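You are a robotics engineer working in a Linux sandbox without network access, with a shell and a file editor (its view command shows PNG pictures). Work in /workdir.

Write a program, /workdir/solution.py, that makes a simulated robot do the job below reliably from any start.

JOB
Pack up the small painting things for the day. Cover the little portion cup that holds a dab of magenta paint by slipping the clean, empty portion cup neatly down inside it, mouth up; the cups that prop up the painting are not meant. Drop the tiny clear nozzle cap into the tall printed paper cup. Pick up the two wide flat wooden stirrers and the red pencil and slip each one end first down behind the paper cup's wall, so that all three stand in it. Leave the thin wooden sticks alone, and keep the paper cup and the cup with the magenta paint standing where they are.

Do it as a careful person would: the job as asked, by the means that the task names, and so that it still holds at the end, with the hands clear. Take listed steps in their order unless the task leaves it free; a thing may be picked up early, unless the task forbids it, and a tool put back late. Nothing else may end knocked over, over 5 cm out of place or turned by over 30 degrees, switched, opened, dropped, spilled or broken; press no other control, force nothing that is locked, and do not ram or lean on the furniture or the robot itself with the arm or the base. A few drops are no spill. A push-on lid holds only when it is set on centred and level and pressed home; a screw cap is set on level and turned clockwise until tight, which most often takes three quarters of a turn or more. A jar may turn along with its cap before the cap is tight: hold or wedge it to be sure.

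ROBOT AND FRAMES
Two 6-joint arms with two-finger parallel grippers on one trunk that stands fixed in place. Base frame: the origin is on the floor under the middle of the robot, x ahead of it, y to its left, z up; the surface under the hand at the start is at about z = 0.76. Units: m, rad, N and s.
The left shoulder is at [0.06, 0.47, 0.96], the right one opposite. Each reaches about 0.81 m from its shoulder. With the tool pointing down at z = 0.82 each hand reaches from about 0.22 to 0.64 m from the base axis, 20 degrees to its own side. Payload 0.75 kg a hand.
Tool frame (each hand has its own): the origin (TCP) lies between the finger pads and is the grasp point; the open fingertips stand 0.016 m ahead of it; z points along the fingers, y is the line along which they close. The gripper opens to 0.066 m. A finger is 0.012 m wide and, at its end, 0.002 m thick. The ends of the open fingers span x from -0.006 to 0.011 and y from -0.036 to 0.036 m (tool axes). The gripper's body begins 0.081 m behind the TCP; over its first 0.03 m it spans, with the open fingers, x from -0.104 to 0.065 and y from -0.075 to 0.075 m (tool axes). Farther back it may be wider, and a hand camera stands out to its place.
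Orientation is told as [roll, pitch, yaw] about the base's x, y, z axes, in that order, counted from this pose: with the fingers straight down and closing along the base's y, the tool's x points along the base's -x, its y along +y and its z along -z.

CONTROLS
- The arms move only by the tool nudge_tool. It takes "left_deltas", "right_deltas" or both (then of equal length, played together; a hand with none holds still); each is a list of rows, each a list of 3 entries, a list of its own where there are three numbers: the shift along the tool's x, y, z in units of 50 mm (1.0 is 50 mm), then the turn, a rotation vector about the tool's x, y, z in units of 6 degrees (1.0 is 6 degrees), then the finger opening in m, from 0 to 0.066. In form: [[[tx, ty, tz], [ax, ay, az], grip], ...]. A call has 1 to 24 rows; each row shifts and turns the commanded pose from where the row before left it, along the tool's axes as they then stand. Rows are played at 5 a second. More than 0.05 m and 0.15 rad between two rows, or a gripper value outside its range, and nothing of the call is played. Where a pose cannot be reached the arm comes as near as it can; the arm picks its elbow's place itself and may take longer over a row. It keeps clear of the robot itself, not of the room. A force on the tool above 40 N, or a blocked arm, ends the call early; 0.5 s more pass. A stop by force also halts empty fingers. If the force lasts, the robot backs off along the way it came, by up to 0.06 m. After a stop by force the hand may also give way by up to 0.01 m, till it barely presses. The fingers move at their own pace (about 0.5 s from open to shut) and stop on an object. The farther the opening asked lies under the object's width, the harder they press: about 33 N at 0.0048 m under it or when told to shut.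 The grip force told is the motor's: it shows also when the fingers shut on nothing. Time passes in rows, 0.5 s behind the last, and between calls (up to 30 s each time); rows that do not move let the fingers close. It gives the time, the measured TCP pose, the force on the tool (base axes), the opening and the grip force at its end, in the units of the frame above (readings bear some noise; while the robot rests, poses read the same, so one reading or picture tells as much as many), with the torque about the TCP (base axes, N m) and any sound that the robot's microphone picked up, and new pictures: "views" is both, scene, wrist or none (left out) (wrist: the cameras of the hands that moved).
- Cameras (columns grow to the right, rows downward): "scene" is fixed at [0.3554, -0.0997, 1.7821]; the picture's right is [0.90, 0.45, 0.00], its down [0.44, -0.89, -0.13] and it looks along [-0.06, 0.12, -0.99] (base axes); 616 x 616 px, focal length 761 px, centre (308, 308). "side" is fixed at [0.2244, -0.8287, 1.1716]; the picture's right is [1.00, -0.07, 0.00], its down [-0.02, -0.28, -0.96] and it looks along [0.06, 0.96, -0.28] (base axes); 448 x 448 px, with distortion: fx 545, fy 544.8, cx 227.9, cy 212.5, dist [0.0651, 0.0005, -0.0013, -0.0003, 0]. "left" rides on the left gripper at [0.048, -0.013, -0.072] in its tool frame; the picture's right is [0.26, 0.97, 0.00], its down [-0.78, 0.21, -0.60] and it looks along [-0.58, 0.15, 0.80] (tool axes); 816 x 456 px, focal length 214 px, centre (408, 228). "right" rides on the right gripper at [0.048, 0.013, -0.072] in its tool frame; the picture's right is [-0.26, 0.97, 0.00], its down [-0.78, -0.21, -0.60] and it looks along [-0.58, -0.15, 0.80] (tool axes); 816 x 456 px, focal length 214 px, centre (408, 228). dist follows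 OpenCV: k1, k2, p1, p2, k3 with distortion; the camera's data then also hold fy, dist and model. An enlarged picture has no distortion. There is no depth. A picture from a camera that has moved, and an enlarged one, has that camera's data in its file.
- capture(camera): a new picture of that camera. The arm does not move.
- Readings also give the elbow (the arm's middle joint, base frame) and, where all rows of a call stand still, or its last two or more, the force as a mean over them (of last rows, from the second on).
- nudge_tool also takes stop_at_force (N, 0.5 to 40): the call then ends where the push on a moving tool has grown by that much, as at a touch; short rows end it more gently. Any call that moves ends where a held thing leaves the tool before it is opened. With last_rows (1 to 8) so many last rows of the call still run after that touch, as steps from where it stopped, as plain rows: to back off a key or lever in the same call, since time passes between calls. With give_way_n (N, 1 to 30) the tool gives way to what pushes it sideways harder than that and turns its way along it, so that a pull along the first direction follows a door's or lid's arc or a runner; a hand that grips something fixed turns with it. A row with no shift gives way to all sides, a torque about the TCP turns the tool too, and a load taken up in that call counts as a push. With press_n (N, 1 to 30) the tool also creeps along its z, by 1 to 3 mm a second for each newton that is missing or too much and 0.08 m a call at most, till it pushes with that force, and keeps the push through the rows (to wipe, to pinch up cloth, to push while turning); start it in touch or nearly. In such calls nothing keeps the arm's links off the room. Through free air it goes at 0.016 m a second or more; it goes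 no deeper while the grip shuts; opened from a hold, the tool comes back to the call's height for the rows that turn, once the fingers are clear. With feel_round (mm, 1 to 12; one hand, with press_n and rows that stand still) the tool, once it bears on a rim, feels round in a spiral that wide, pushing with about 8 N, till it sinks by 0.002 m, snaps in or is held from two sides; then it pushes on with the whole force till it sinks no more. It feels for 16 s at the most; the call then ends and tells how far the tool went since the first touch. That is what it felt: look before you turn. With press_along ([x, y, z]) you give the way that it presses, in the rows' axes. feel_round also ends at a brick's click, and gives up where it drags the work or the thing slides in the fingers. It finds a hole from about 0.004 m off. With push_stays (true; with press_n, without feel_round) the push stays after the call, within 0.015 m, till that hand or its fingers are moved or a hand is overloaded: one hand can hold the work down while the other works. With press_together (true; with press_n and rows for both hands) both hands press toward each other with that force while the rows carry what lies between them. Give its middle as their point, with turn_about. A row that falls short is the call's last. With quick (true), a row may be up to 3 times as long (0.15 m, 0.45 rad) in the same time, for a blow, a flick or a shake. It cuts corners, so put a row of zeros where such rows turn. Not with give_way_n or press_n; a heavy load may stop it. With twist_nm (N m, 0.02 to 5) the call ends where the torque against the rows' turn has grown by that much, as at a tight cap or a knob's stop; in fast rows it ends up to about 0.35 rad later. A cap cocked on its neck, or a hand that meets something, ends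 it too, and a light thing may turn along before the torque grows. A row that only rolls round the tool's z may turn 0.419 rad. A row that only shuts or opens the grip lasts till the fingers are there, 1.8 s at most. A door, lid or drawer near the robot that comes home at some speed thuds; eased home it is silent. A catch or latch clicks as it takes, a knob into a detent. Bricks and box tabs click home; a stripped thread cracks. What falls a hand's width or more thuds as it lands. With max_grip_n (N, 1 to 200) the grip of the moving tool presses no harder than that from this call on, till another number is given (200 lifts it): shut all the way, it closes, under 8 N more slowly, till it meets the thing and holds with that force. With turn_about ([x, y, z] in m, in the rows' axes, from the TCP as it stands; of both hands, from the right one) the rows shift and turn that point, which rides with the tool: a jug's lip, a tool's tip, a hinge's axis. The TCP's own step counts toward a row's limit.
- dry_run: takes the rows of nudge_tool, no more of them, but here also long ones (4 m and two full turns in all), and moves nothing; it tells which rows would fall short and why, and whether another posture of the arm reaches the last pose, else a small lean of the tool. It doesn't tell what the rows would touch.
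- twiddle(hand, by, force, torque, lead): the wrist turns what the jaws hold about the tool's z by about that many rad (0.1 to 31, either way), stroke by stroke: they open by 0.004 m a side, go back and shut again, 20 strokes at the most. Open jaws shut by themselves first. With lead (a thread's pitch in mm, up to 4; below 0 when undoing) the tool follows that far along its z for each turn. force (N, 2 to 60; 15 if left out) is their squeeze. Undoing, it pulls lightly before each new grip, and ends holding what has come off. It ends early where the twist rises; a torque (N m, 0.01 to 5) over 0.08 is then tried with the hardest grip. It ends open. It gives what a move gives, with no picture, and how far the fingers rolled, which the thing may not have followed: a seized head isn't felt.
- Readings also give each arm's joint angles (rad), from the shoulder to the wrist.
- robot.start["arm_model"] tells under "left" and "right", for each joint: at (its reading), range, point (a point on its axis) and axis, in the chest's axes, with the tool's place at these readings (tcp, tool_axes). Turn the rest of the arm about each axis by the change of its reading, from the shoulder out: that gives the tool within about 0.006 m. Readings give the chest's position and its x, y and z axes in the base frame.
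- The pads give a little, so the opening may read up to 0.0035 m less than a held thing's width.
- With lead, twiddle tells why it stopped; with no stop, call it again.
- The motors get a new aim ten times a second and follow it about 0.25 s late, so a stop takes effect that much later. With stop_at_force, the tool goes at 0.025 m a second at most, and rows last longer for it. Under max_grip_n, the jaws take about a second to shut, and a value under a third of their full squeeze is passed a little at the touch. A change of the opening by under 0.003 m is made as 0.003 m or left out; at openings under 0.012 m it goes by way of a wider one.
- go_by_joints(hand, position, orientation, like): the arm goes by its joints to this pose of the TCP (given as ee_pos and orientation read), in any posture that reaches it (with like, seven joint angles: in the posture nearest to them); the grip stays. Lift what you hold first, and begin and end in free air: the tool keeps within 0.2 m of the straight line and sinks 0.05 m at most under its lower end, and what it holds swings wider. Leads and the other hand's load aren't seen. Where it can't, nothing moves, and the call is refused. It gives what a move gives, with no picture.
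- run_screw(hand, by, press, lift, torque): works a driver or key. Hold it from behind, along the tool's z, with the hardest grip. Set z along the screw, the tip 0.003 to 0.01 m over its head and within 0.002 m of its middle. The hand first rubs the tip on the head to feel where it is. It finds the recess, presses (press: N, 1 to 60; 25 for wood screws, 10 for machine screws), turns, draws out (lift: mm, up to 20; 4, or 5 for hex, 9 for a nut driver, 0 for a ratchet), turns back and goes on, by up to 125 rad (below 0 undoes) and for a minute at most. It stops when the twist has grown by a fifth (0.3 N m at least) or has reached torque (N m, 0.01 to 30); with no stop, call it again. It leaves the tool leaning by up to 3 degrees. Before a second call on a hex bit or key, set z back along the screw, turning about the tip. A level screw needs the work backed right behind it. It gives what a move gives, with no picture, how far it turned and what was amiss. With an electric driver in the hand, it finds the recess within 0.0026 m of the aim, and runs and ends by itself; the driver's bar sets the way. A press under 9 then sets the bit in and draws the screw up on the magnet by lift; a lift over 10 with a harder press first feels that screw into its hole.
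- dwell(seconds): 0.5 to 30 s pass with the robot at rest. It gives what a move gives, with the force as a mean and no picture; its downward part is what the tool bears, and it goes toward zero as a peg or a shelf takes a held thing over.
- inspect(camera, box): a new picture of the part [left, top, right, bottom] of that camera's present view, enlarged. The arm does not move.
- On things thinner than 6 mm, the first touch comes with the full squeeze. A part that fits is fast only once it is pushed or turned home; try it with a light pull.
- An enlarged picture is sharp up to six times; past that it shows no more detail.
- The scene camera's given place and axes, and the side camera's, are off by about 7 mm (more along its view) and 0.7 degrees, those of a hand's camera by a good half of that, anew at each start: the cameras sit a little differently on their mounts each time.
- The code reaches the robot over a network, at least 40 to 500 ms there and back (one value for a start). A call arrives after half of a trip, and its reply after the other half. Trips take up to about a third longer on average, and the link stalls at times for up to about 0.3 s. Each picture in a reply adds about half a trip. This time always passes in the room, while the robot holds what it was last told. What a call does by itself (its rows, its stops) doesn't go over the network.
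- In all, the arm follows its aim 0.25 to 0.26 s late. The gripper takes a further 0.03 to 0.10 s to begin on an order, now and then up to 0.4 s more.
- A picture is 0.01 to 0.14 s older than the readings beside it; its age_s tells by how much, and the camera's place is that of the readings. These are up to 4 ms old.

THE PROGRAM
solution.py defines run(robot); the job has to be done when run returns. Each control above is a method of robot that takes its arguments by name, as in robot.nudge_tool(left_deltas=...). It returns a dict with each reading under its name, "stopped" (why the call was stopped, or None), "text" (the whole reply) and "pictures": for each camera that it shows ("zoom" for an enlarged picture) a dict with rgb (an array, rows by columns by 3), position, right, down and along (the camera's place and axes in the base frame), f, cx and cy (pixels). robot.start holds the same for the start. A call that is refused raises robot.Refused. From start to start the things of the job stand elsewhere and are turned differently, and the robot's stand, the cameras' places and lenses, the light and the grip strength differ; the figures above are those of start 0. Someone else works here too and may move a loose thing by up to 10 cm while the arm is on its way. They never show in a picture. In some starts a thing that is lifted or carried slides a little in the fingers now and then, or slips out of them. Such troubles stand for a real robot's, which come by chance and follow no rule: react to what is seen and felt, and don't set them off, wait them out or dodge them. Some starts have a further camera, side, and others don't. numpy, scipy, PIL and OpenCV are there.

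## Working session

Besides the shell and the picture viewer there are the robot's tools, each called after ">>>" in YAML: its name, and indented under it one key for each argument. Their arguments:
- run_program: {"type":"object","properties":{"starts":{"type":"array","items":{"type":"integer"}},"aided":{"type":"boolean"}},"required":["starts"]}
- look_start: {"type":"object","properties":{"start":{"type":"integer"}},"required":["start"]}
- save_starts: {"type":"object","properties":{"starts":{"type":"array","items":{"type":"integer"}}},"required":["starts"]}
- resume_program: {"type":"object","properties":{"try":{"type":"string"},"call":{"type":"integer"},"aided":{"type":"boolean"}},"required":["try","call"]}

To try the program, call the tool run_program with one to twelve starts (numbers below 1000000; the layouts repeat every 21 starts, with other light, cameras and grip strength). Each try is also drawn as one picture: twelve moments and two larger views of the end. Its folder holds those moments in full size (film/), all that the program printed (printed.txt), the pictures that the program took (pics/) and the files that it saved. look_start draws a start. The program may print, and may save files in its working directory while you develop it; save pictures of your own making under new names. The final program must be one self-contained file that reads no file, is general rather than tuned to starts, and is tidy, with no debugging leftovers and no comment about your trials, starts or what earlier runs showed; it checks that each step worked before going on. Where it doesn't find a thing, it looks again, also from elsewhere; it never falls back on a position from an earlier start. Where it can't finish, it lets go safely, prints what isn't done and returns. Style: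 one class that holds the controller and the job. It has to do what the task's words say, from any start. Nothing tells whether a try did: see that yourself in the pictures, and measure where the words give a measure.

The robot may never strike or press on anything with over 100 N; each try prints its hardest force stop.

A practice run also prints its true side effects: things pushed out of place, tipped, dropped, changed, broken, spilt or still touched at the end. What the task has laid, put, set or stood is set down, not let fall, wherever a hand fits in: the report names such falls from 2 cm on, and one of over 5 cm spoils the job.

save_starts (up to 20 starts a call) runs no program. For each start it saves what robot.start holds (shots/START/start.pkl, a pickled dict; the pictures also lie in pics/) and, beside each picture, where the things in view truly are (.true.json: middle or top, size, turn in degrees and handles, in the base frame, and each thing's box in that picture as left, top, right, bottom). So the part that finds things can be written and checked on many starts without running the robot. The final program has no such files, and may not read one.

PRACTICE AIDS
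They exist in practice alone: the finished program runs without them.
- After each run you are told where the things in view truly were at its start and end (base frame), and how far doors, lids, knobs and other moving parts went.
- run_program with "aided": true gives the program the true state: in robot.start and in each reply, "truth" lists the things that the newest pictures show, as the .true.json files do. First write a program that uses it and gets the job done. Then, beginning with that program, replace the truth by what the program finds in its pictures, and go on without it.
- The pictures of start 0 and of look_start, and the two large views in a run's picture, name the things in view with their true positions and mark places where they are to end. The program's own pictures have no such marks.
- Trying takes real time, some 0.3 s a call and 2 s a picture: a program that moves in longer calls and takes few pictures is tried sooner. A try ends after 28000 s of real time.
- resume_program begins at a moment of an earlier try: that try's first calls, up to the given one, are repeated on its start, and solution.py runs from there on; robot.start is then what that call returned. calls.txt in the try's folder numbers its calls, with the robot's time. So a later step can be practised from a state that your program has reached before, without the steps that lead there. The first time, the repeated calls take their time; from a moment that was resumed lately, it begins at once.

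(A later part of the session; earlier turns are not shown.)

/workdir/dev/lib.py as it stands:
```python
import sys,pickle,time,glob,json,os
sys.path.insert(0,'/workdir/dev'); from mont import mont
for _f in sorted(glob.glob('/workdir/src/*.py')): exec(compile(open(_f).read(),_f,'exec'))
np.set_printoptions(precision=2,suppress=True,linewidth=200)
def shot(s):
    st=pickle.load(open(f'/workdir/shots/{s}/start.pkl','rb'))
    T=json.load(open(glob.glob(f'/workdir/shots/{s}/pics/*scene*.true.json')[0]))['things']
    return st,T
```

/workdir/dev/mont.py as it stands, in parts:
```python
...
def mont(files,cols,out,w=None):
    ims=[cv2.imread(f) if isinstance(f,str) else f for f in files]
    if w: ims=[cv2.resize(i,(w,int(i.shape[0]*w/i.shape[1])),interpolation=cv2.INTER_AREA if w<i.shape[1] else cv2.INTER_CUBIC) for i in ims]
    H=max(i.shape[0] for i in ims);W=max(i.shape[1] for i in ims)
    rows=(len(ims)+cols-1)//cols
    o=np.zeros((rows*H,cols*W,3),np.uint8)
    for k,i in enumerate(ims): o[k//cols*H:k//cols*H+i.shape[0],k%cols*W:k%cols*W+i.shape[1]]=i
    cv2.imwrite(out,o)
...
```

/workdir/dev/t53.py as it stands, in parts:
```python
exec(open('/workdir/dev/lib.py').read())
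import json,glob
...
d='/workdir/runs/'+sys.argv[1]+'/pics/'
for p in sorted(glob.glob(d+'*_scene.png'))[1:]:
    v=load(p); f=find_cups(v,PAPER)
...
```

View /workdir/dev/v1017.png

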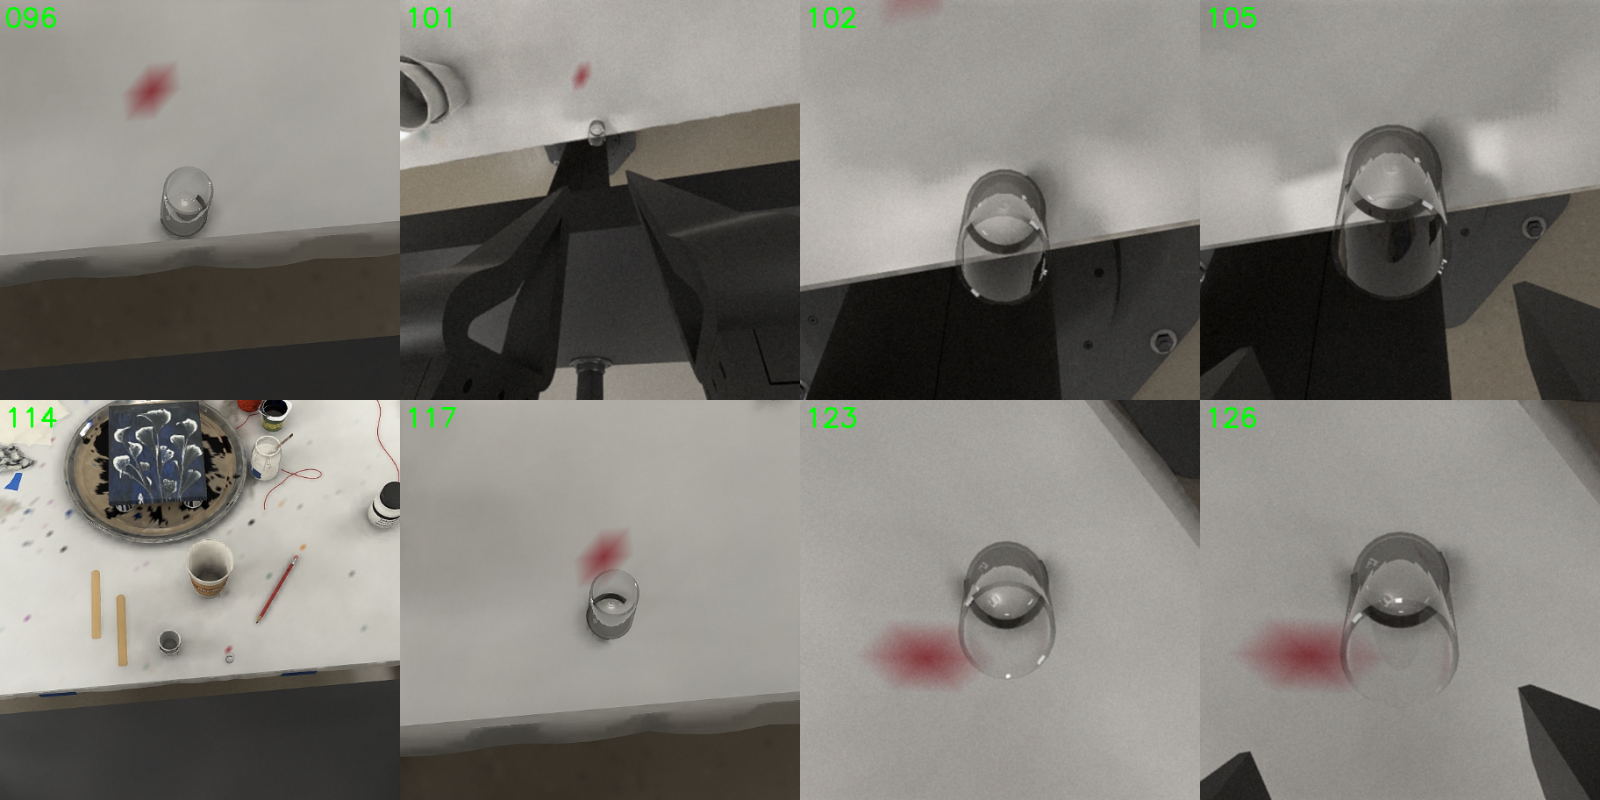

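View /workdir/dev/v1013.png

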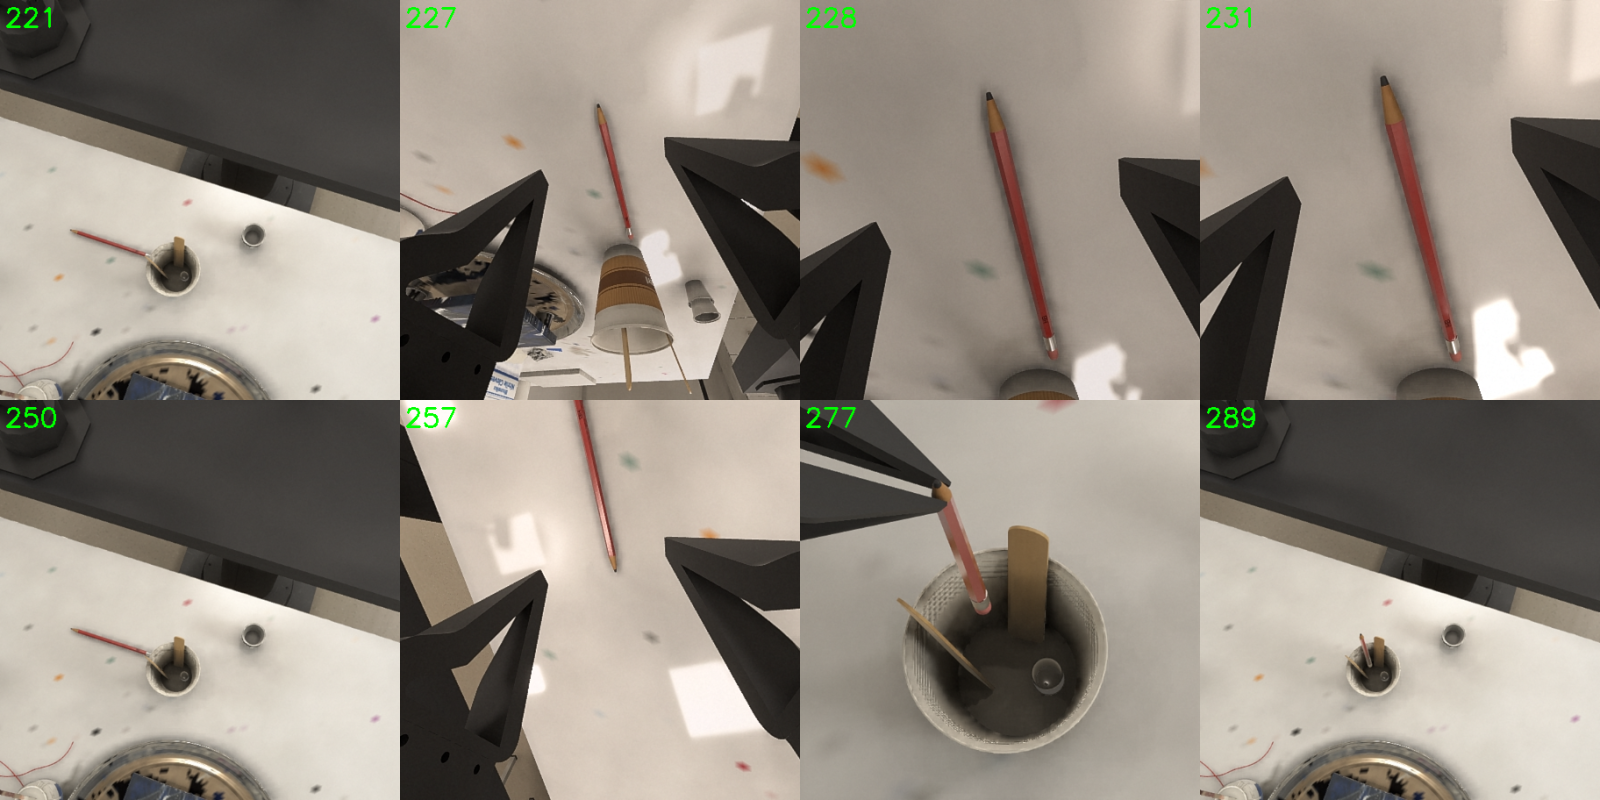

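```bash
cd /workdir && python3 dev/final.py; md5sum solution.py dev/final_036.py; wc -l solution.py; grep -n -E "^class |^    class |^import|^from|open\(|pickle|trace|truth|print\(|imwrite|sleep" solution.py; grep -n -i -E "#.*(start [0-9]|trial|earlier run|debug|todo)" solution.py; sed -n 1,60p solution.py
```

```text
unused var pose self
unused var holds self
unused var hand_view self
1881 lines; no docstring: ['score', 'score', 'misses', '__init__']
2e7867a51ac504bc21b74e1408e06830  solution.py
2e7867a51ac504bc21b74e1408e06830  dev/final_036.py
1881 solution.py
6:from collections import Counter
7:from functools import partial
8:from itertools import product
9:from types import SimpleNamespace as Record
11:import cv2
12:import numpy as np
13:from scipy import ndimage
14:from scipy.optimize import least_squares
15:from scipy.spatial.transform import Rotation
1109:class Packer:
1112:    class Mishap(Exception):
1846:            print(f"Setback: {mishap}.")
1877:                print(f"Not done: the {name} is not packed.")
"""Packs up the small painting things with a two-armed robot.

The overhead camera finds the things. The hand cameras calibrate the arms against marks on the
table and measure each thing again from close by. Lengths are in m, angles in rad.
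"""
from collections import Counter
from functools import partial
from itertools import product
from types import SimpleNamespace as Record

import cv2
import numpy as np
from scipy import ndimage
from scipy.optimize import least_squares
from scipy.spatial.transform import Rotation

# ---------------------------------------------------------------------------- the things

TABLE = 0.76
TABLE_FRONT = 0.25                          # nearer to the robot than this, a thing may fall off
UP = np.array([0.0, 0.0, 1.0])
PORTION = Record(foot=0.015, wall=0.0192, rim=0.0205, bead=0.0012, mouth=0.018, height=0.0343, width=0.041, thick=0.041)
PAPER = Record(foot=0.031, rim=0.045, mouth=0.0415, height=0.112, floor=0.003)
CAP = Record(foot=0.0077, wall=0.008, rim=0.0079, bead=0.0001, height=0.027, width=0.016, thick=0.016)
STIRRER = Record(length=0.150, painted=0.150, width=0.018, thick=0.002)
PENCIL = Record(length=0.172, painted=0.135, width=0.0076, thick=0.0076)
PAINT_CUP, CLEAN_CUP, PAPER_CUP = "cup with the paint", "clean cup", "paper cup"
NOZZLE_CAP, WIDE_STIRRER, RED_PENCIL = "nozzle cap", "wide stirrer", "pencil"
NESTED = 0.022                              # how much higher the inner portion cup stands
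STICK_INSET = 0.018                         # a stick is held this far from its end
STICK_DROP = 0.008                          # and let go this far over the cup's floor
STICK_GAP = 0.008                           # between a stick and each open finger
WORKPLACE, WORK_HALF = np.array([0.42, 0.0, TABLE]), 0.38    # the part of the table that is searched

# ---------------------------------------------------------------------------- the robot

DOWN = np.diag([-1.0, 1.0, -1.0])           # tool axes at zero roll, pitch and yaw
UPPER_ARM = np.array([0.05955, 0.0, 0.3])
FOREARM, HAND = 0.3, 0.2
TIP = np.array([0.0023, 0.0, 0.016])        # middle between the fingertips, tool frame
TIP_HALF_WIDTH = 0.006
OPEN = 0.066
STAND_FRONT, STAND_TOP = 0.19, 0.84         # the platform that carries the arms
# Postures that keep clear of the joints' ends, a straight wrist and a stretched elbow,
# at which the joints' friction reads as a large force.
JOINTS_LOW = np.array([-2.9, -1.5, 0.85, -2.2, 0.4, -2.9])
JOINTS_HIGH = np.array([2.9, 1.15, 2.7, 2.2, 2.1, 2.9])
REVERSAL_SCATTER = np.array([0.0015, 0.005, 0.003, 0.002, 0.002, 0.003])
# How far an arm may be off: joint zeros, sag of three joints, shoulder, fingertips, camera axes.
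ARM_DOUBT = np.repeat([0.025, 0.01, 0.0015, 0.0007, 0.005], [6, 3, 3, 3, 3])
SCENE_DOUBT = np.repeat([0.006, 0.009], 3)


def rot(vector):
    return Rotation.from_rotvec(vector).as_matrix()


def unrot(matrix):
    return Rotation.from_matrix(matrix).as_rotvec()
```

>>> run_program:
  starts: [1024,1025,1026,1027,1028,1029,1030,1031,1032,1033,1034,1035]

```text
start 1024: the program ran to its end; ended at 438 s after 201 calls; force stops 0; side effects: none; picture: runs/039_start1024/film.png
truly, at the start (base frame, m): clean portion cup middle [0.396, 0.034, 0.777], turned -8.0 degrees; clean portion cup middle [0.305, 0.021, 0.777], turned -169.0 degrees; nozzle cap middle [0.322, -0.2, 0.775], turned 156.0 degrees; paper cup middle [0.393, -0.052, 0.816], turned 92.0 degrees; wide stirrer middle [0.4, 0.174, 0.761], turned 27.0 degrees; wide stirrer middle [0.34, 0.12, 0.761], turned 0.0 degrees; pencil middle [0.41, -0.203, 0.764], turned -76.0 degrees; small riser cup middle [0.629, 0.103, 0.78], turned -90.0 degrees; small riser cup middle [0.626, -0.045, 0.78], turned -90.0 degrees; stir stick middle [0.691, -0.22, 0.824], turned -99.0 degrees
truly, at the end (base frame, m): clean portion cup middle [0.305, 0.02, 0.799], turned 0.0 degrees; clean portion cup middle [0.305, 0.021, 0.777], turned -169.0 degrees; nozzle cap middle [0.396, -0.032, 0.78], turned 157.0 degrees; paper cup middle [0.393, -0.052, 0.816], turned 92.0 degrees; wide stirrer middle [0.368, -0.048, 0.838], turned 0.0 degrees; wide stirrer middle [0.419, -0.065, 0.837], turned -21.0 degrees; pencil middle [0.366, -0.074, 0.85], turned -145.0 degrees; lid middle [0.55, -0.45, 0.842], turned -90.0 degrees; black paint tub middle [0.55, -0.45, 0.803], turned -90.0 degrees

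start 1025: the program ran to its end; ended at 556 s after 263 calls; force stops 0; side effects: none; picture: runs/039_start1025/film.png
truly, at the start (base frame, m): clean portion cup middle [0.456, 0.04, 0.777], turned 170.0 degrees; clean portion cup middle [0.337, 0.032, 0.777], turned 53.0 degrees; nozzle cap middle [0.391, 0.048, 0.775], turned 12.0 degrees; paper cup middle [0.47, -0.06, 0.816], turned -90.0 degrees; wide stirrer middle [0.444, 0.181, 0.761], turned 2.0 degrees; wide stirrer middle [0.38, 0.125, 0.761], turned -152.0 degrees; pencil middle [0.45, -0.19, 0.764], turned -90.0 degrees
truly, at the end (base frame, m): clean portion cup middle [0.337, 0.032, 0.799], turned 169.0 degrees; clean portion cup middle [0.337, 0.032, 0.777], turned 53.0 degrees; nozzle cap middle [0.464, -0.054, 0.772], turned -130.0 degrees; paper cup middle [0.471, -0.059, 0.816], turned -89.0 degrees; wide stirrer middle [0.48, -0.027, 0.839], turned -84.0 degrees; wide stirrer middle [0.5, -0.068, 0.838], turned -177.0 degrees; pencil middle [0.444, -0.081, 0.85], turned -143.0 degrees; lid middle [0.6, -0.45, 0.842], turned -90.0 degrees; black paint tub middle [0.6, -0.45, 0.803], turned -90.0 degrees
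Setback: the fingers missed the wide stirrer.
Setback: the left arm stopped: stopped in row 8 (left hand): the held thing left the tool; the commanded pose is now the measured one.

start 1026: the program ran to its end; ended at 454 s after 212 calls; force stops 0; side effects: none; picture: runs/039_start1026/film.png
truly, at the start (base frame, m): clean portion cup middle [0.389, 0.052, 0.777], turned -97.0 degrees; clean portion cup middle [0.307, 0.059, 0.777], turned 31.0 degrees; nozzle cap middle [0.344, -0.156, 0.775], turned 163.0 degrees; paper cup middle [0.42, -0.06, 0.816], turned -90.0 degrees; wide stirrer middle [0.388, 0.166, 0.761], turned -169.0 degrees; wide stirrer middle [0.34, 0.12, 0.761], turned 0.0 degrees; pencil middle [0.4, -0.19, 0.764], turned -90.0 degrees
truly, at the end (base frame, m): clean portion cup middle [0.307, 0.059, 0.799], turned -97.0 degrees; clean portion cup middle [0.307, 0.059, 0.777], turned 32.0 degrees; nozzle cap middle [0.422, -0.04, 0.78], turned 153.0 degrees; paper cup middle [0.42, -0.06, 0.816], turned -90.0 degrees; wide stirrer middle [0.388, -0.048, 0.839], turned -31.0 degrees; wide stirrer middle [0.441, -0.075, 0.836], turned -4.0 degrees; pencil middle [0.391, -0.071, 0.849], turned -161.0 degrees; lid middle [0.55, -0.45, 0.842], turned -90.0 degrees; black paint tub middle [0.55, -0.45, 0.803], turned -90.0 degrees

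start 1027: the program ran to its end; ended at 424 s after 209 calls; force stops 0; side effects: none; picture: runs/039_start1027/film.png
truly, at the start (base frame, m): clean portion cup middle [0.414, 0.041, 0.777], turned -9.0 degrees; clean portion cup middle [0.313, 0.06, 0.777], turned 44.0 degrees; nozzle cap middle [0.369, -0.178, 0.775], turned -160.0 degrees; paper cup middle [0.42, -0.06, 0.816], turned -90.0 degrees; wide stirrer middle [0.411, 0.168, 0.761], turned -16.0 degrees; wide stirrer middle [0.34, 0.12, 0.761], turned 0.0 degrees; pencil middle [0.4, -0.19, 0.764], turned -90.0 degrees; small riser cup middle [0.629, 0.103, 0.78], turned -90.0 degrees; small riser cup middle [0.626, -0.045, 0.78], turned -90.0 degrees; lid middle [0.55, -0.45, 0.842], turned -90.0 degrees; stir stick middle [0.691, -0.22, 0.824], turned -99.0 degrees
truly, at the end (base frame, m): clean portion cup middle [0.312, 0.059, 0.799], turned -9.0 degrees; clean portion cup middle [0.312, 0.059, 0.777], turned 43.0 degrees; nozzle cap middle [0.438, -0.052, 0.78], turned -151.0 degrees; paper cup middle [0.42, -0.06, 0.816], turned -90.0 degrees; wide stirrer middle [0.416, -0.03, 0.838], turned 85.0 degrees; wide stirrer middle [0.393, -0.054, 0.836], turned 148.0 degrees; pencil middle [0.413, -0.093, 0.85], turned -91.0 degrees; lid middle [0.55, -0.45, 0.842], turned -90.0 degrees; black paint tub middle [0.55, -0.45, 0.803], turned -90.0 degrees

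start 1028: the program ran to its end; ended at 381 s after 197 calls; force stops 0; side effects: none; picture: runs/039_start1028/film.png
truly, at the start (base frame, m): clean portion cup middle [0.5, 0.05, 0.777], turned -90.0 degrees; clean portion cup middle [0.422, 0.049, 0.777], turned 34.0 degrees; nozzle cap middle [0.369, -0.001, 0.775], turned 116.0 degrees; paper cup middle [0.52, -0.06, 0.816], turned -90.0 degrees; wide stirrer middle [0.508, 0.163, 0.761], turned 174.0 degrees; wide stirrer middle [0.455, 0.125, 0.761], turned 174.0 degrees; pencil middle [0.508, -0.184, 0.764], turned 9.0 degrees
truly, at the end (base frame, m): clean portion cup middle [0.421, 0.05, 0.799], turned -90.0 degrees; clean portion cup middle [0.421, 0.05, 0.777], turned 34.0 degrees; nozzle cap middle [0.537, -0.055, 0.78], turned 125.0 degrees; paper cup middle [0.52, -0.06, 0.816], turned -90.0 degrees; wide stirrer middle [0.497, -0.053, 0.839], turned 164.0 degrees; wide stirrer middle [0.512, -0.029, 0.838], turned 96.0 degrees; pencil middle [0.511, -0.092, 0.85], turned 79.0 degrees; lid middle [0.65, -0.45, 0.842], turned -90.0 degrees

start 1029: the program ran to its end; ended at 675 s after 283 calls; force stops 0; side effects: none; picture: runs/039_start1029/film.png
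truly, at the start (base frame, m): clean portion cup middle [0.395, 0.032, 0.777], turned 85.0 degrees; clean portion cup middle [0.289, 0.059, 0.777], turned -141.0 degrees; nozzle cap middle [0.334, -0.04, 0.775], turned 0.0 degrees; paper cup middle [0.425, -0.057, 0.816], turned 87.0 degrees; wide stirrer middle [0.405, 0.16, 0.761], turned -177.0 degrees; wide stirrer middle [0.332, 0.117, 0.761], turned -3.0 degrees; pencil middle [0.391, -0.196, 0.764], turned -132.0 degrees; small riser cup middle [0.626, -0.045, 0.78], turned -90.0 degrees; small riser cup middle [0.629, 0.103, 0.78], turned -90.0 degrees; lid middle [0.55, -0.45, 0.842], turned -90.0 degrees; stir stick middle [0.691, -0.22, 0.824], turned -99.0 degrees
truly, at the end (base frame, m): clean portion cup middle [0.289, 0.062, 0.799], turned 80.0 degrees; clean portion cup middle [0.289, 0.061, 0.777], turned -142.0 degrees; nozzle cap middle [0.421, -0.069, 0.772], turned -73.0 degrees; paper cup middle [0.425, -0.057, 0.816], turned 87.0 degrees; wide stirrer middle [0.436, -0.029, 0.838], turned 74.0 degrees; wide stirrer middle [0.4, -0.043, 0.837], turned 151.0 degrees; pencil middle [0.457, -0.065, 0.849], turned -27.0 degrees; lid middle [0.55, -0.45, 0.842], turned -90.0 degrees; black paint tub middle [0.55, -0.45, 0.803], turned -90.0 degrees
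Setback: the nozzle cap is not where it was.
Setback: the left arm stopped: stopped in row 6 (left hand): the held thing left the tool; the commanded pose is now the measured one.
Setback: the right arm stopped: stopped in row 5 (right hand): the held thing left the tool; the commanded pose is now the measured one.

start 1030: the program ran to its end; ended at 595 s after 266 calls; force stops 0; side effects: none; picture: runs/039_start1030/film.png
truly, at the start (base frame, m): clean portion cup middle [0.506, 0.09, 0.777], turned 102.0 degrees; clean portion cup middle [0.401, 0.095, 0.777], turned 145.0 degrees; nozzle cap middle [0.368, -0.089, 0.775], turned 111.0 degrees; paper cup middle [0.506, -0.004, 0.816], turned 7.0 degrees; wide stirrer middle [0.484, 0.214, 0.761], turned 12.0 degrees; wide stirrer middle [0.44, 0.17, 0.761], turned 0.0 degrees; pencil middle [0.498, -0.12, 0.764], turned -154.0 degrees
truly, at the end (base frame, m): clean portion cup middle [0.399, 0.095, 0.799], turned 97.0 degrees; clean portion cup middle [0.399, 0.095, 0.777], turned 145.0 degrees; nozzle cap middle [0.497, -0.007, 0.772], turned 127.0 degrees; paper cup middle [0.507, -0.002, 0.816], turned 5.0 degrees; wide stirrer middle [0.519, 0.026, 0.839], turned -121.0 degrees; wide stirrer middle [0.536, -0.011, 0.838], turned 24.0 degrees; pencil middle [0.5, -0.035, 0.85], turned -105.0 degrees; lid middle [0.65, -0.4, 0.842], turned -90.0 degrees
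Setback: the left arm stopped: stopped in row 5 (left hand): the held thing left the tool; the commanded pose is now the measured one.
Setback: the pencil is not where it was.
Setback: the right arm stopped: stopped in row 7 (right hand): the held thing left the tool; the commanded pose is now the measured one.

start 1031: the program ran to its end; ended at 412 s after 199 calls; force stops 0; side effects: none; picture: runs/039_start1031/film.png
truly, at the start (base frame, m): clean portion cup middle [0.409, 0.037, 0.777], turned 22.0 degrees; clean portion cup middle [0.288, 0.05, 0.777], turned 72.0 degrees; nozzle cap middle [0.323, -0.015, 0.775], turned -6.0 degrees; paper cup middle [0.42, -0.06, 0.816], turned -90.0 degrees; wide stirrer middle [0.402, 0.176, 0.761], turned 16.0 degrees; wide stirrer middle [0.34, 0.12, 0.761], turned 0.0 degrees; pencil middle [0.378, -0.191, 0.764], turned 179.0 degrees; small riser cup middle [0.626, -0.045, 0.78], turned -90.0 degrees; stir stick middle [0.691, -0.22, 0.824], turned -99.0 degrees; lid middle [0.55, -0.45, 0.842], turned -90.0 degrees
truly, at the end (base frame, m): clean portion cup middle [0.287, 0.051, 0.799], turned 23.0 degrees; clean portion cup middle [0.287, 0.051, 0.777], turned 72.0 degrees; nozzle cap middle [0.43, -0.053, 0.78], turned -8.0 degrees; paper cup middle [0.42, -0.06, 0.816], turned -90.0 degrees; wide stirrer middle [0.401, -0.085, 0.838], turned 38.0 degrees; wide stirrer middle [0.391, -0.044, 0.839], turned 168.0 degrees; pencil middle [0.425, -0.089, 0.848], turned -82.0 degrees; lid middle [0.55, -0.45, 0.842], turned -90.0 degrees; black paint tub middle [0.55, -0.45, 0.803], turned -90.0 degrees

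start 1032: the program ran to its end; ended at 437 s after 223 calls; force stops 0; side effects: none; picture: runs/039_start1032/film.png
truly, at the start (base frame, m): clean portion cup middle [0.5, 0.05, 0.777], turned -90.0 degrees; clean portion cup middle [0.428, 0.055, 0.777], turned 123.0 degrees; nozzle cap middle [0.374, -0.011, 0.775], turned -110.0 degrees; paper cup middle [0.52, -0.06, 0.816], turned -90.0 degrees; wide stirrer middle [0.506, 0.188, 0.761], turned -21.0 degrees; wide stirrer middle [0.433, 0.126, 0.761], turned 170.0 degrees; pencil middle [0.491, -0.172, 0.764], turned -12.0 degrees
truly, at the end (base frame, m): clean portion cup middle [0.427, 0.054, 0.799], turned -90.0 degrees; clean portion cup middle [0.427, 0.054, 0.777], turned 122.0 degrees; nozzle cap middle [0.532, -0.048, 0.78], turned -135.0 degrees; paper cup middle [0.52, -0.06, 0.816], turned -90.0 degrees; wide stirrer middle [0.514, -0.037, 0.838], turned -91.0 degrees; wide stirrer middle [0.542, -0.075, 0.836], turned 0.0 degrees; pencil middle [0.488, -0.05, 0.85], turned -24.0 degrees; lid middle [0.65, -0.45, 0.842], turned -90.0 degrees

start 1033: the program ran to its end; ended at 420 s after 210 calls; force stops 0; side effects: none; picture: runs/039_start1033/film.png
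truly, at the start (base frame, m): clean portion cup middle [0.432, 0.032, 0.777], turned 34.0 degrees; clean portion cup middle [0.35, 0.04, 0.777], turned -90.0 degrees; nozzle cap middle [0.35, -0.124, 0.775], turned -96.0 degrees; paper cup middle [0.454, -0.079, 0.816], turned 180.0 degrees; wide stirrer middle [0.45, 0.17, 0.761], turned 0.0 degrees; wide stirrer middle [0.394, 0.133, 0.761], turned -11.0 degrees; pencil middle [0.454, -0.168, 0.764], turned 20.0 degrees
truly, at the end (base frame, m): clean portion cup middle [0.35, 0.041, 0.799], turned 33.0 degrees; clean portion cup middle [0.35, 0.041, 0.777], turned -90.0 degrees; nozzle cap middle [0.467, -0.074, 0.78], turned -92.0 degrees; paper cup middle [0.454, -0.079, 0.816], turned 180.0 degrees; wide stirrer middle [0.44, -0.107, 0.839], turned 59.0 degrees; wide stirrer middle [0.439, -0.057, 0.839], turned -64.0 degrees; pencil middle [0.424, -0.085, 0.848], turned 5.0 degrees; lid middle [0.6, -0.45, 0.842], turned -90.0 degrees; black paint tub middle [0.6, -0.45, 0.803], turned -90.0 degrees

start 1034: the program ran to its end; ended at 459 s after 229 calls; force stops 0; side effects: none; picture: runs/039_start1034/film.png
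truly, at the start (base frame, m): clean portion cup middle [0.419, 0.045, 0.777], turned 53.0 degrees; clean portion cup middle [0.311, 0.052, 0.777], turned 178.0 degrees; nozzle cap middle [0.275, -0.076, 0.775], turned -3.0 degrees; paper cup middle [0.42, -0.06, 0.816], turned -90.0 degrees; wide stirrer middle [0.419, 0.173, 0.761], turned -7.0 degrees; wide stirrer middle [0.34, 0.12, 0.761], turned 0.0 degrees; pencil middle [0.4, -0.19, 0.764], turned -90.0 degrees; small riser cup middle [0.629, 0.103, 0.78], turned -90.0 degrees
truly, at the end (base frame, m): clean portion cup middle [0.31, 0.055, 0.799], turned 53.0 degrees; clean portion cup middle [0.31, 0.055, 0.777], turned 178.0 degrees; nozzle cap middle [0.436, -0.054, 0.78], turned -3.0 degrees; paper cup middle [0.42, -0.06, 0.816], turned -90.0 degrees; wide stirrer middle [0.393, -0.047, 0.837], turned 167.0 degrees; wide stirrer middle [0.414, -0.093, 0.839], turned -101.0 degrees; pencil middle [0.424, -0.027, 0.85], turned 77.0 degrees; lid middle [0.55, -0.45, 0.842], turned -90.0 degrees; black paint tub middle [0.55, -0.45, 0.803], turned -90.0 degrees
Setback: the wide stirrer is not where it was.

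start 1035: the program ran to its end; ended at 424 s after 205 calls; force stops 0; side effects: none; picture: runs/039_start1035/film.png
truly, at the start (base frame, m): clean portion cup middle [0.442, -0.007, 0.777], turned -54.0 degrees; clean portion cup middle [0.337, 0.005, 0.777], turned 97.0 degrees; nozzle cap middle [0.295, -0.18, 0.775], turned -62.0 degrees; paper cup middle [0.421, -0.106, 0.816], turned 6.0 degrees; wide stirrer middle [0.43, 0.136, 0.761], turned 177.0 degrees; wide stirrer middle [0.39, 0.07, 0.761], turned 0.0 degrees; pencil middle [0.461, -0.22, 0.764], turned 25.0 degrees
truly, at the end (base frame, m): clean portion cup middle [0.336, 0.005, 0.799], turned -34.0 degrees; clean portion cup middle [0.336, 0.004, 0.777], turned 97.0 degrees; nozzle cap middle [0.436, -0.103, 0.78], turned -34.0 degrees; paper cup middle [0.421, -0.106, 0.816], turned 6.0 degrees; wide stirrer middle [0.417, -0.074, 0.838], turned 87.0 degrees; wide stirrer middle [0.406, -0.129, 0.839], turned 55.0 degrees; pencil middle [0.437, -0.136, 0.85], turned -61.0 degrees; lid middle [0.6, -0.5, 0.842], turned -90.0 degrees; black paint tub middle [0.6, -0.5, 0.803], turned -90.0 degrees
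```

```bash
cd /workdir && ls runs/039_start1025 runs/039_start1025/film | tr '\n' ' '; echo; cat > dev/t60.py <<'EOF'
exec(open('/workdir/dev/lib.py').read())
import glob
ims=[]
for d in sorted(glob.glob('/workdir/runs/039_*')):
    pics=sorted(glob.glob(d+'/pics/*.png'))
    im=cv2.imread(pics[-3]) if False else None
    last=[p for p in pics if p.endswith('_scene.png')][-1]
    im=cv2.imread(last)[130:490,130:490]; im=cv2.resize(im,(456,456),interpolation=cv2.INTER_CUBIC)
    cv2.putText(im,d[-4:],(5,30),0,1,(0,160,0),2); ims.append(im)
mont(ims,4,'/workdir/dev/v_end.png',400)
ims=[]
for s in (1025,1029,1030):
    d=f'/workdir/runs/039_start{s}'
    ps=sorted(glob.glob(d+'/pics/*_scene.png'))[3:]
    for p in (ps+[None]*8)[:8]:
        im=np.zeros((456,456,3),np.uint8) if p is None else cv2.resize(cv2.imread(p)[110:510,110:510],(456,456))
        if p: cv2.putText(im,f'{s} {p[-13:-10]}',(5,30),0,1,(0,160,0),2)
        ims.append(im)
    print(s,[p[-13:-10] for p in ps])
mont(ims,8,'/workdir/dev/v_slip.png',250)
EOF
python3 dev/t60.py
```

```text
runs/039_start1025: calls.txt film film.png pics printed.txt solution.py  runs/039_start1025/film: 00_0s.png 01_24s.png 02_65s.png 03_98s.png 04_124s.png 05_148s.png 06_207s.png 07_264s.png 08_322s.png 09_380s.png 10_494s.png 11_556s.png 
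1025 ['092', '123', '167', '194', '221', '262', '298']
1029 ['113', '130', '162', '187', '225', '260', '288', '322']
1030 ['090', '119', '143', '180', '217', '234', '264', '301']
```

View /workdir/dev/v_end.png

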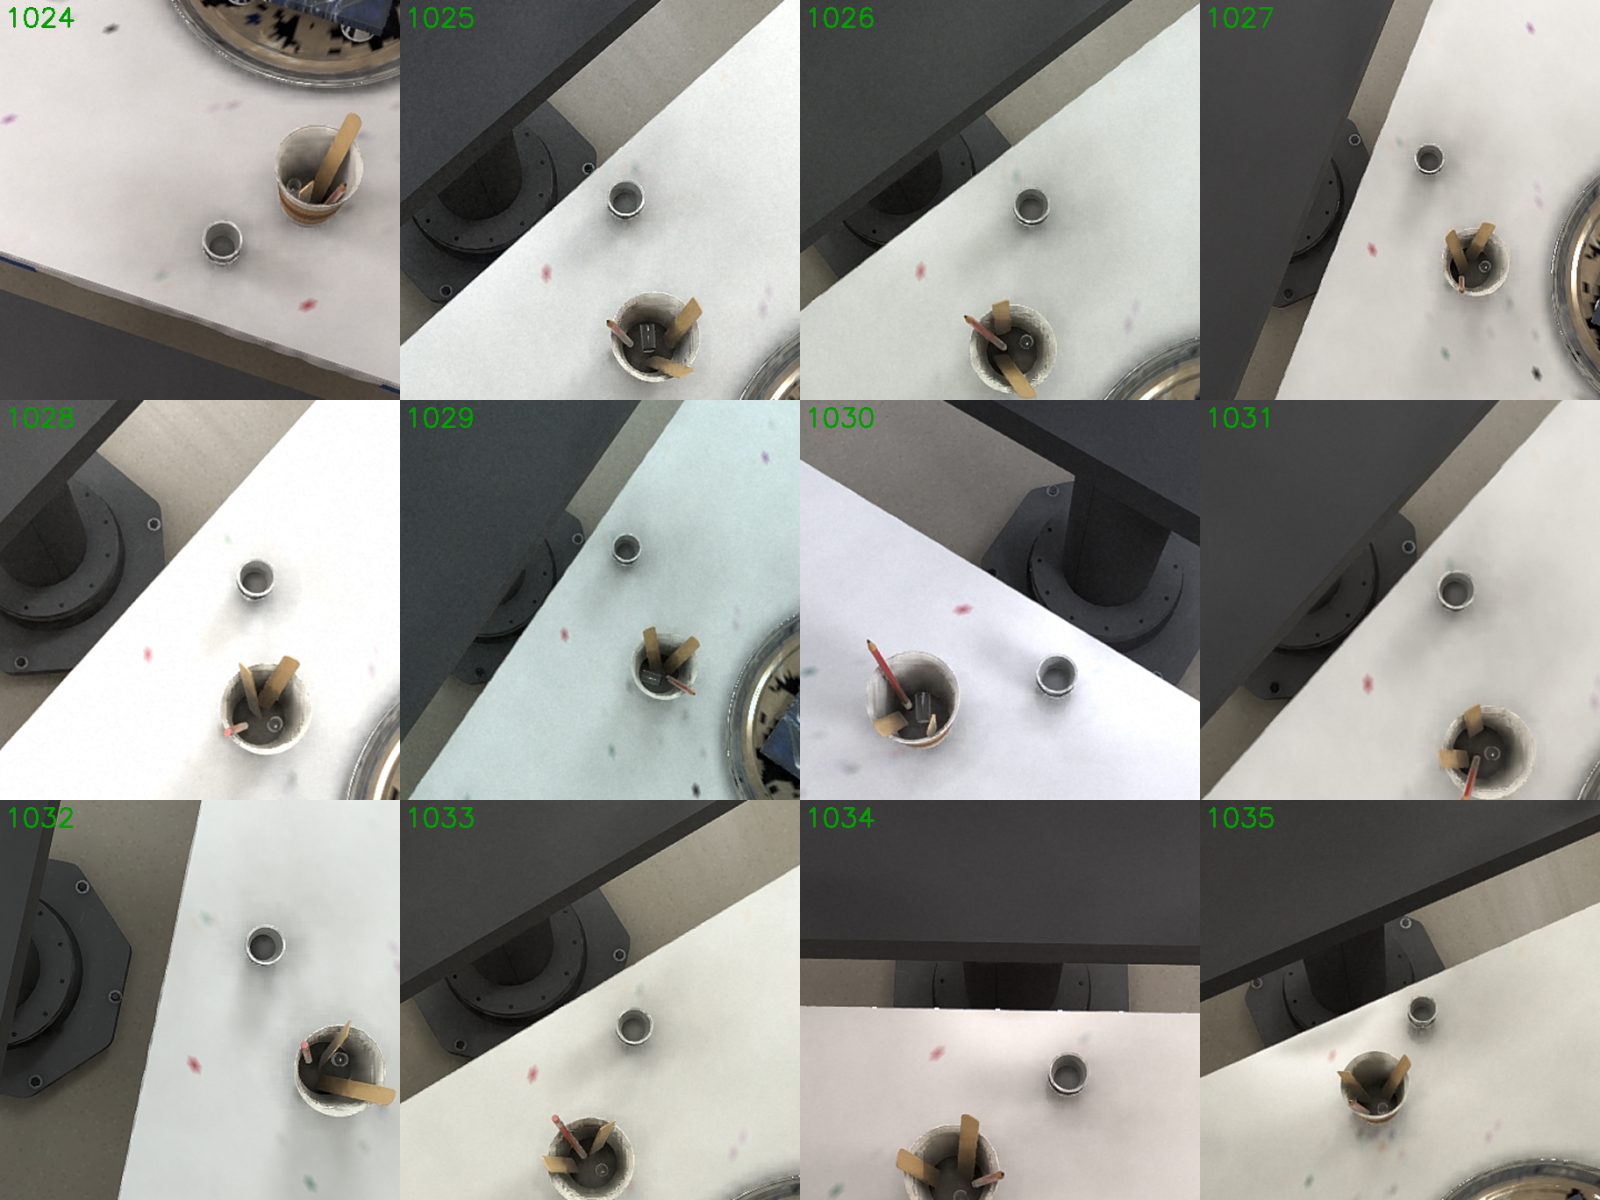

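View /workdir/dev/v_slip.png

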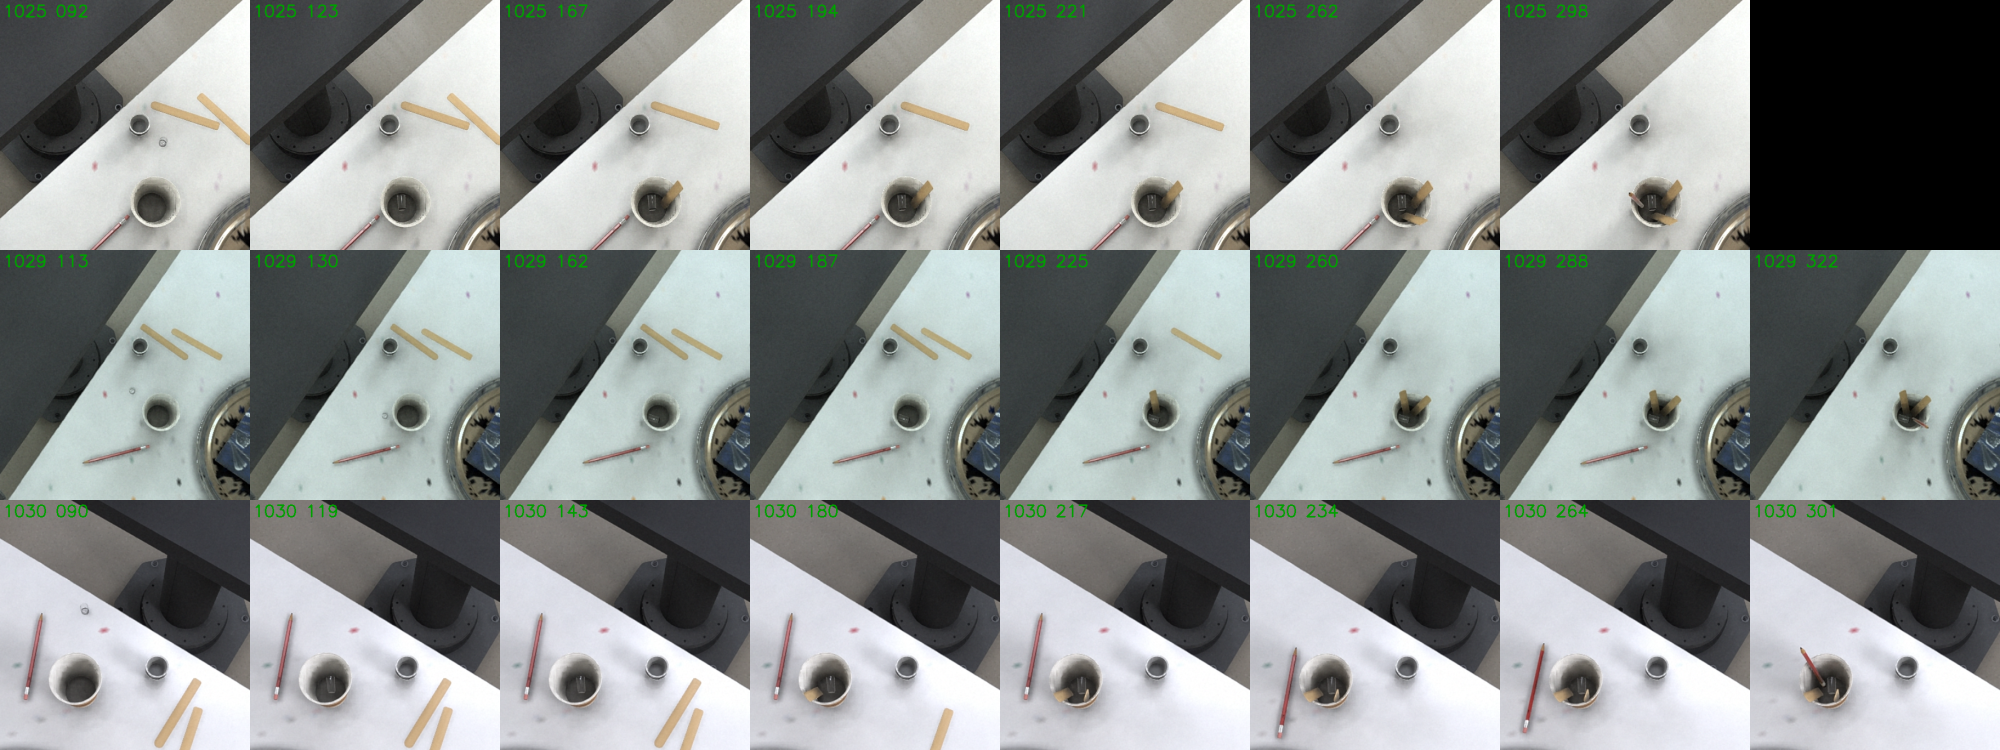

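```bash
cd /workdir && md5sum solution.py runs/039_start1035/solution.py runs/036_start1012/solution.py && cat runs/036_*/printed.txt runs/039_*/printed.txt | sed -E 's/in row [0-9]+ //' | sort | uniq -c | sort -rn
```

```text
2e7867a51ac504bc21b74e1408e06830  solution.py
2e7867a51ac504bc21b74e1408e06830  runs/039_start1035/solution.py
2e7867a51ac504bc21b74e1408e06830  runs/036_start1012/solution.py
      4 Setback: the wide stirrer is not where it was.
      4 Setback: the left arm stopped: stopped (left hand): the held thing left the tool; the commanded pose is now the measured one.
      3 Setback: the right arm stopped: stopped (right hand): the held thing left the tool; the commanded pose is now the measured one.
      3 Setback: the clean cup is not where it was.
      2 Setback: the pencil is not where it was.
      2 Setback: the pencil does not stay put in the fingers.
      2 Setback: the nozzle cap is not where it was.
      1 Setback: the fingers missed the wide stirrer.
      1 Setback: the fingers missed the nozzle cap.
      1 Setback: no free way for the right arm.
```

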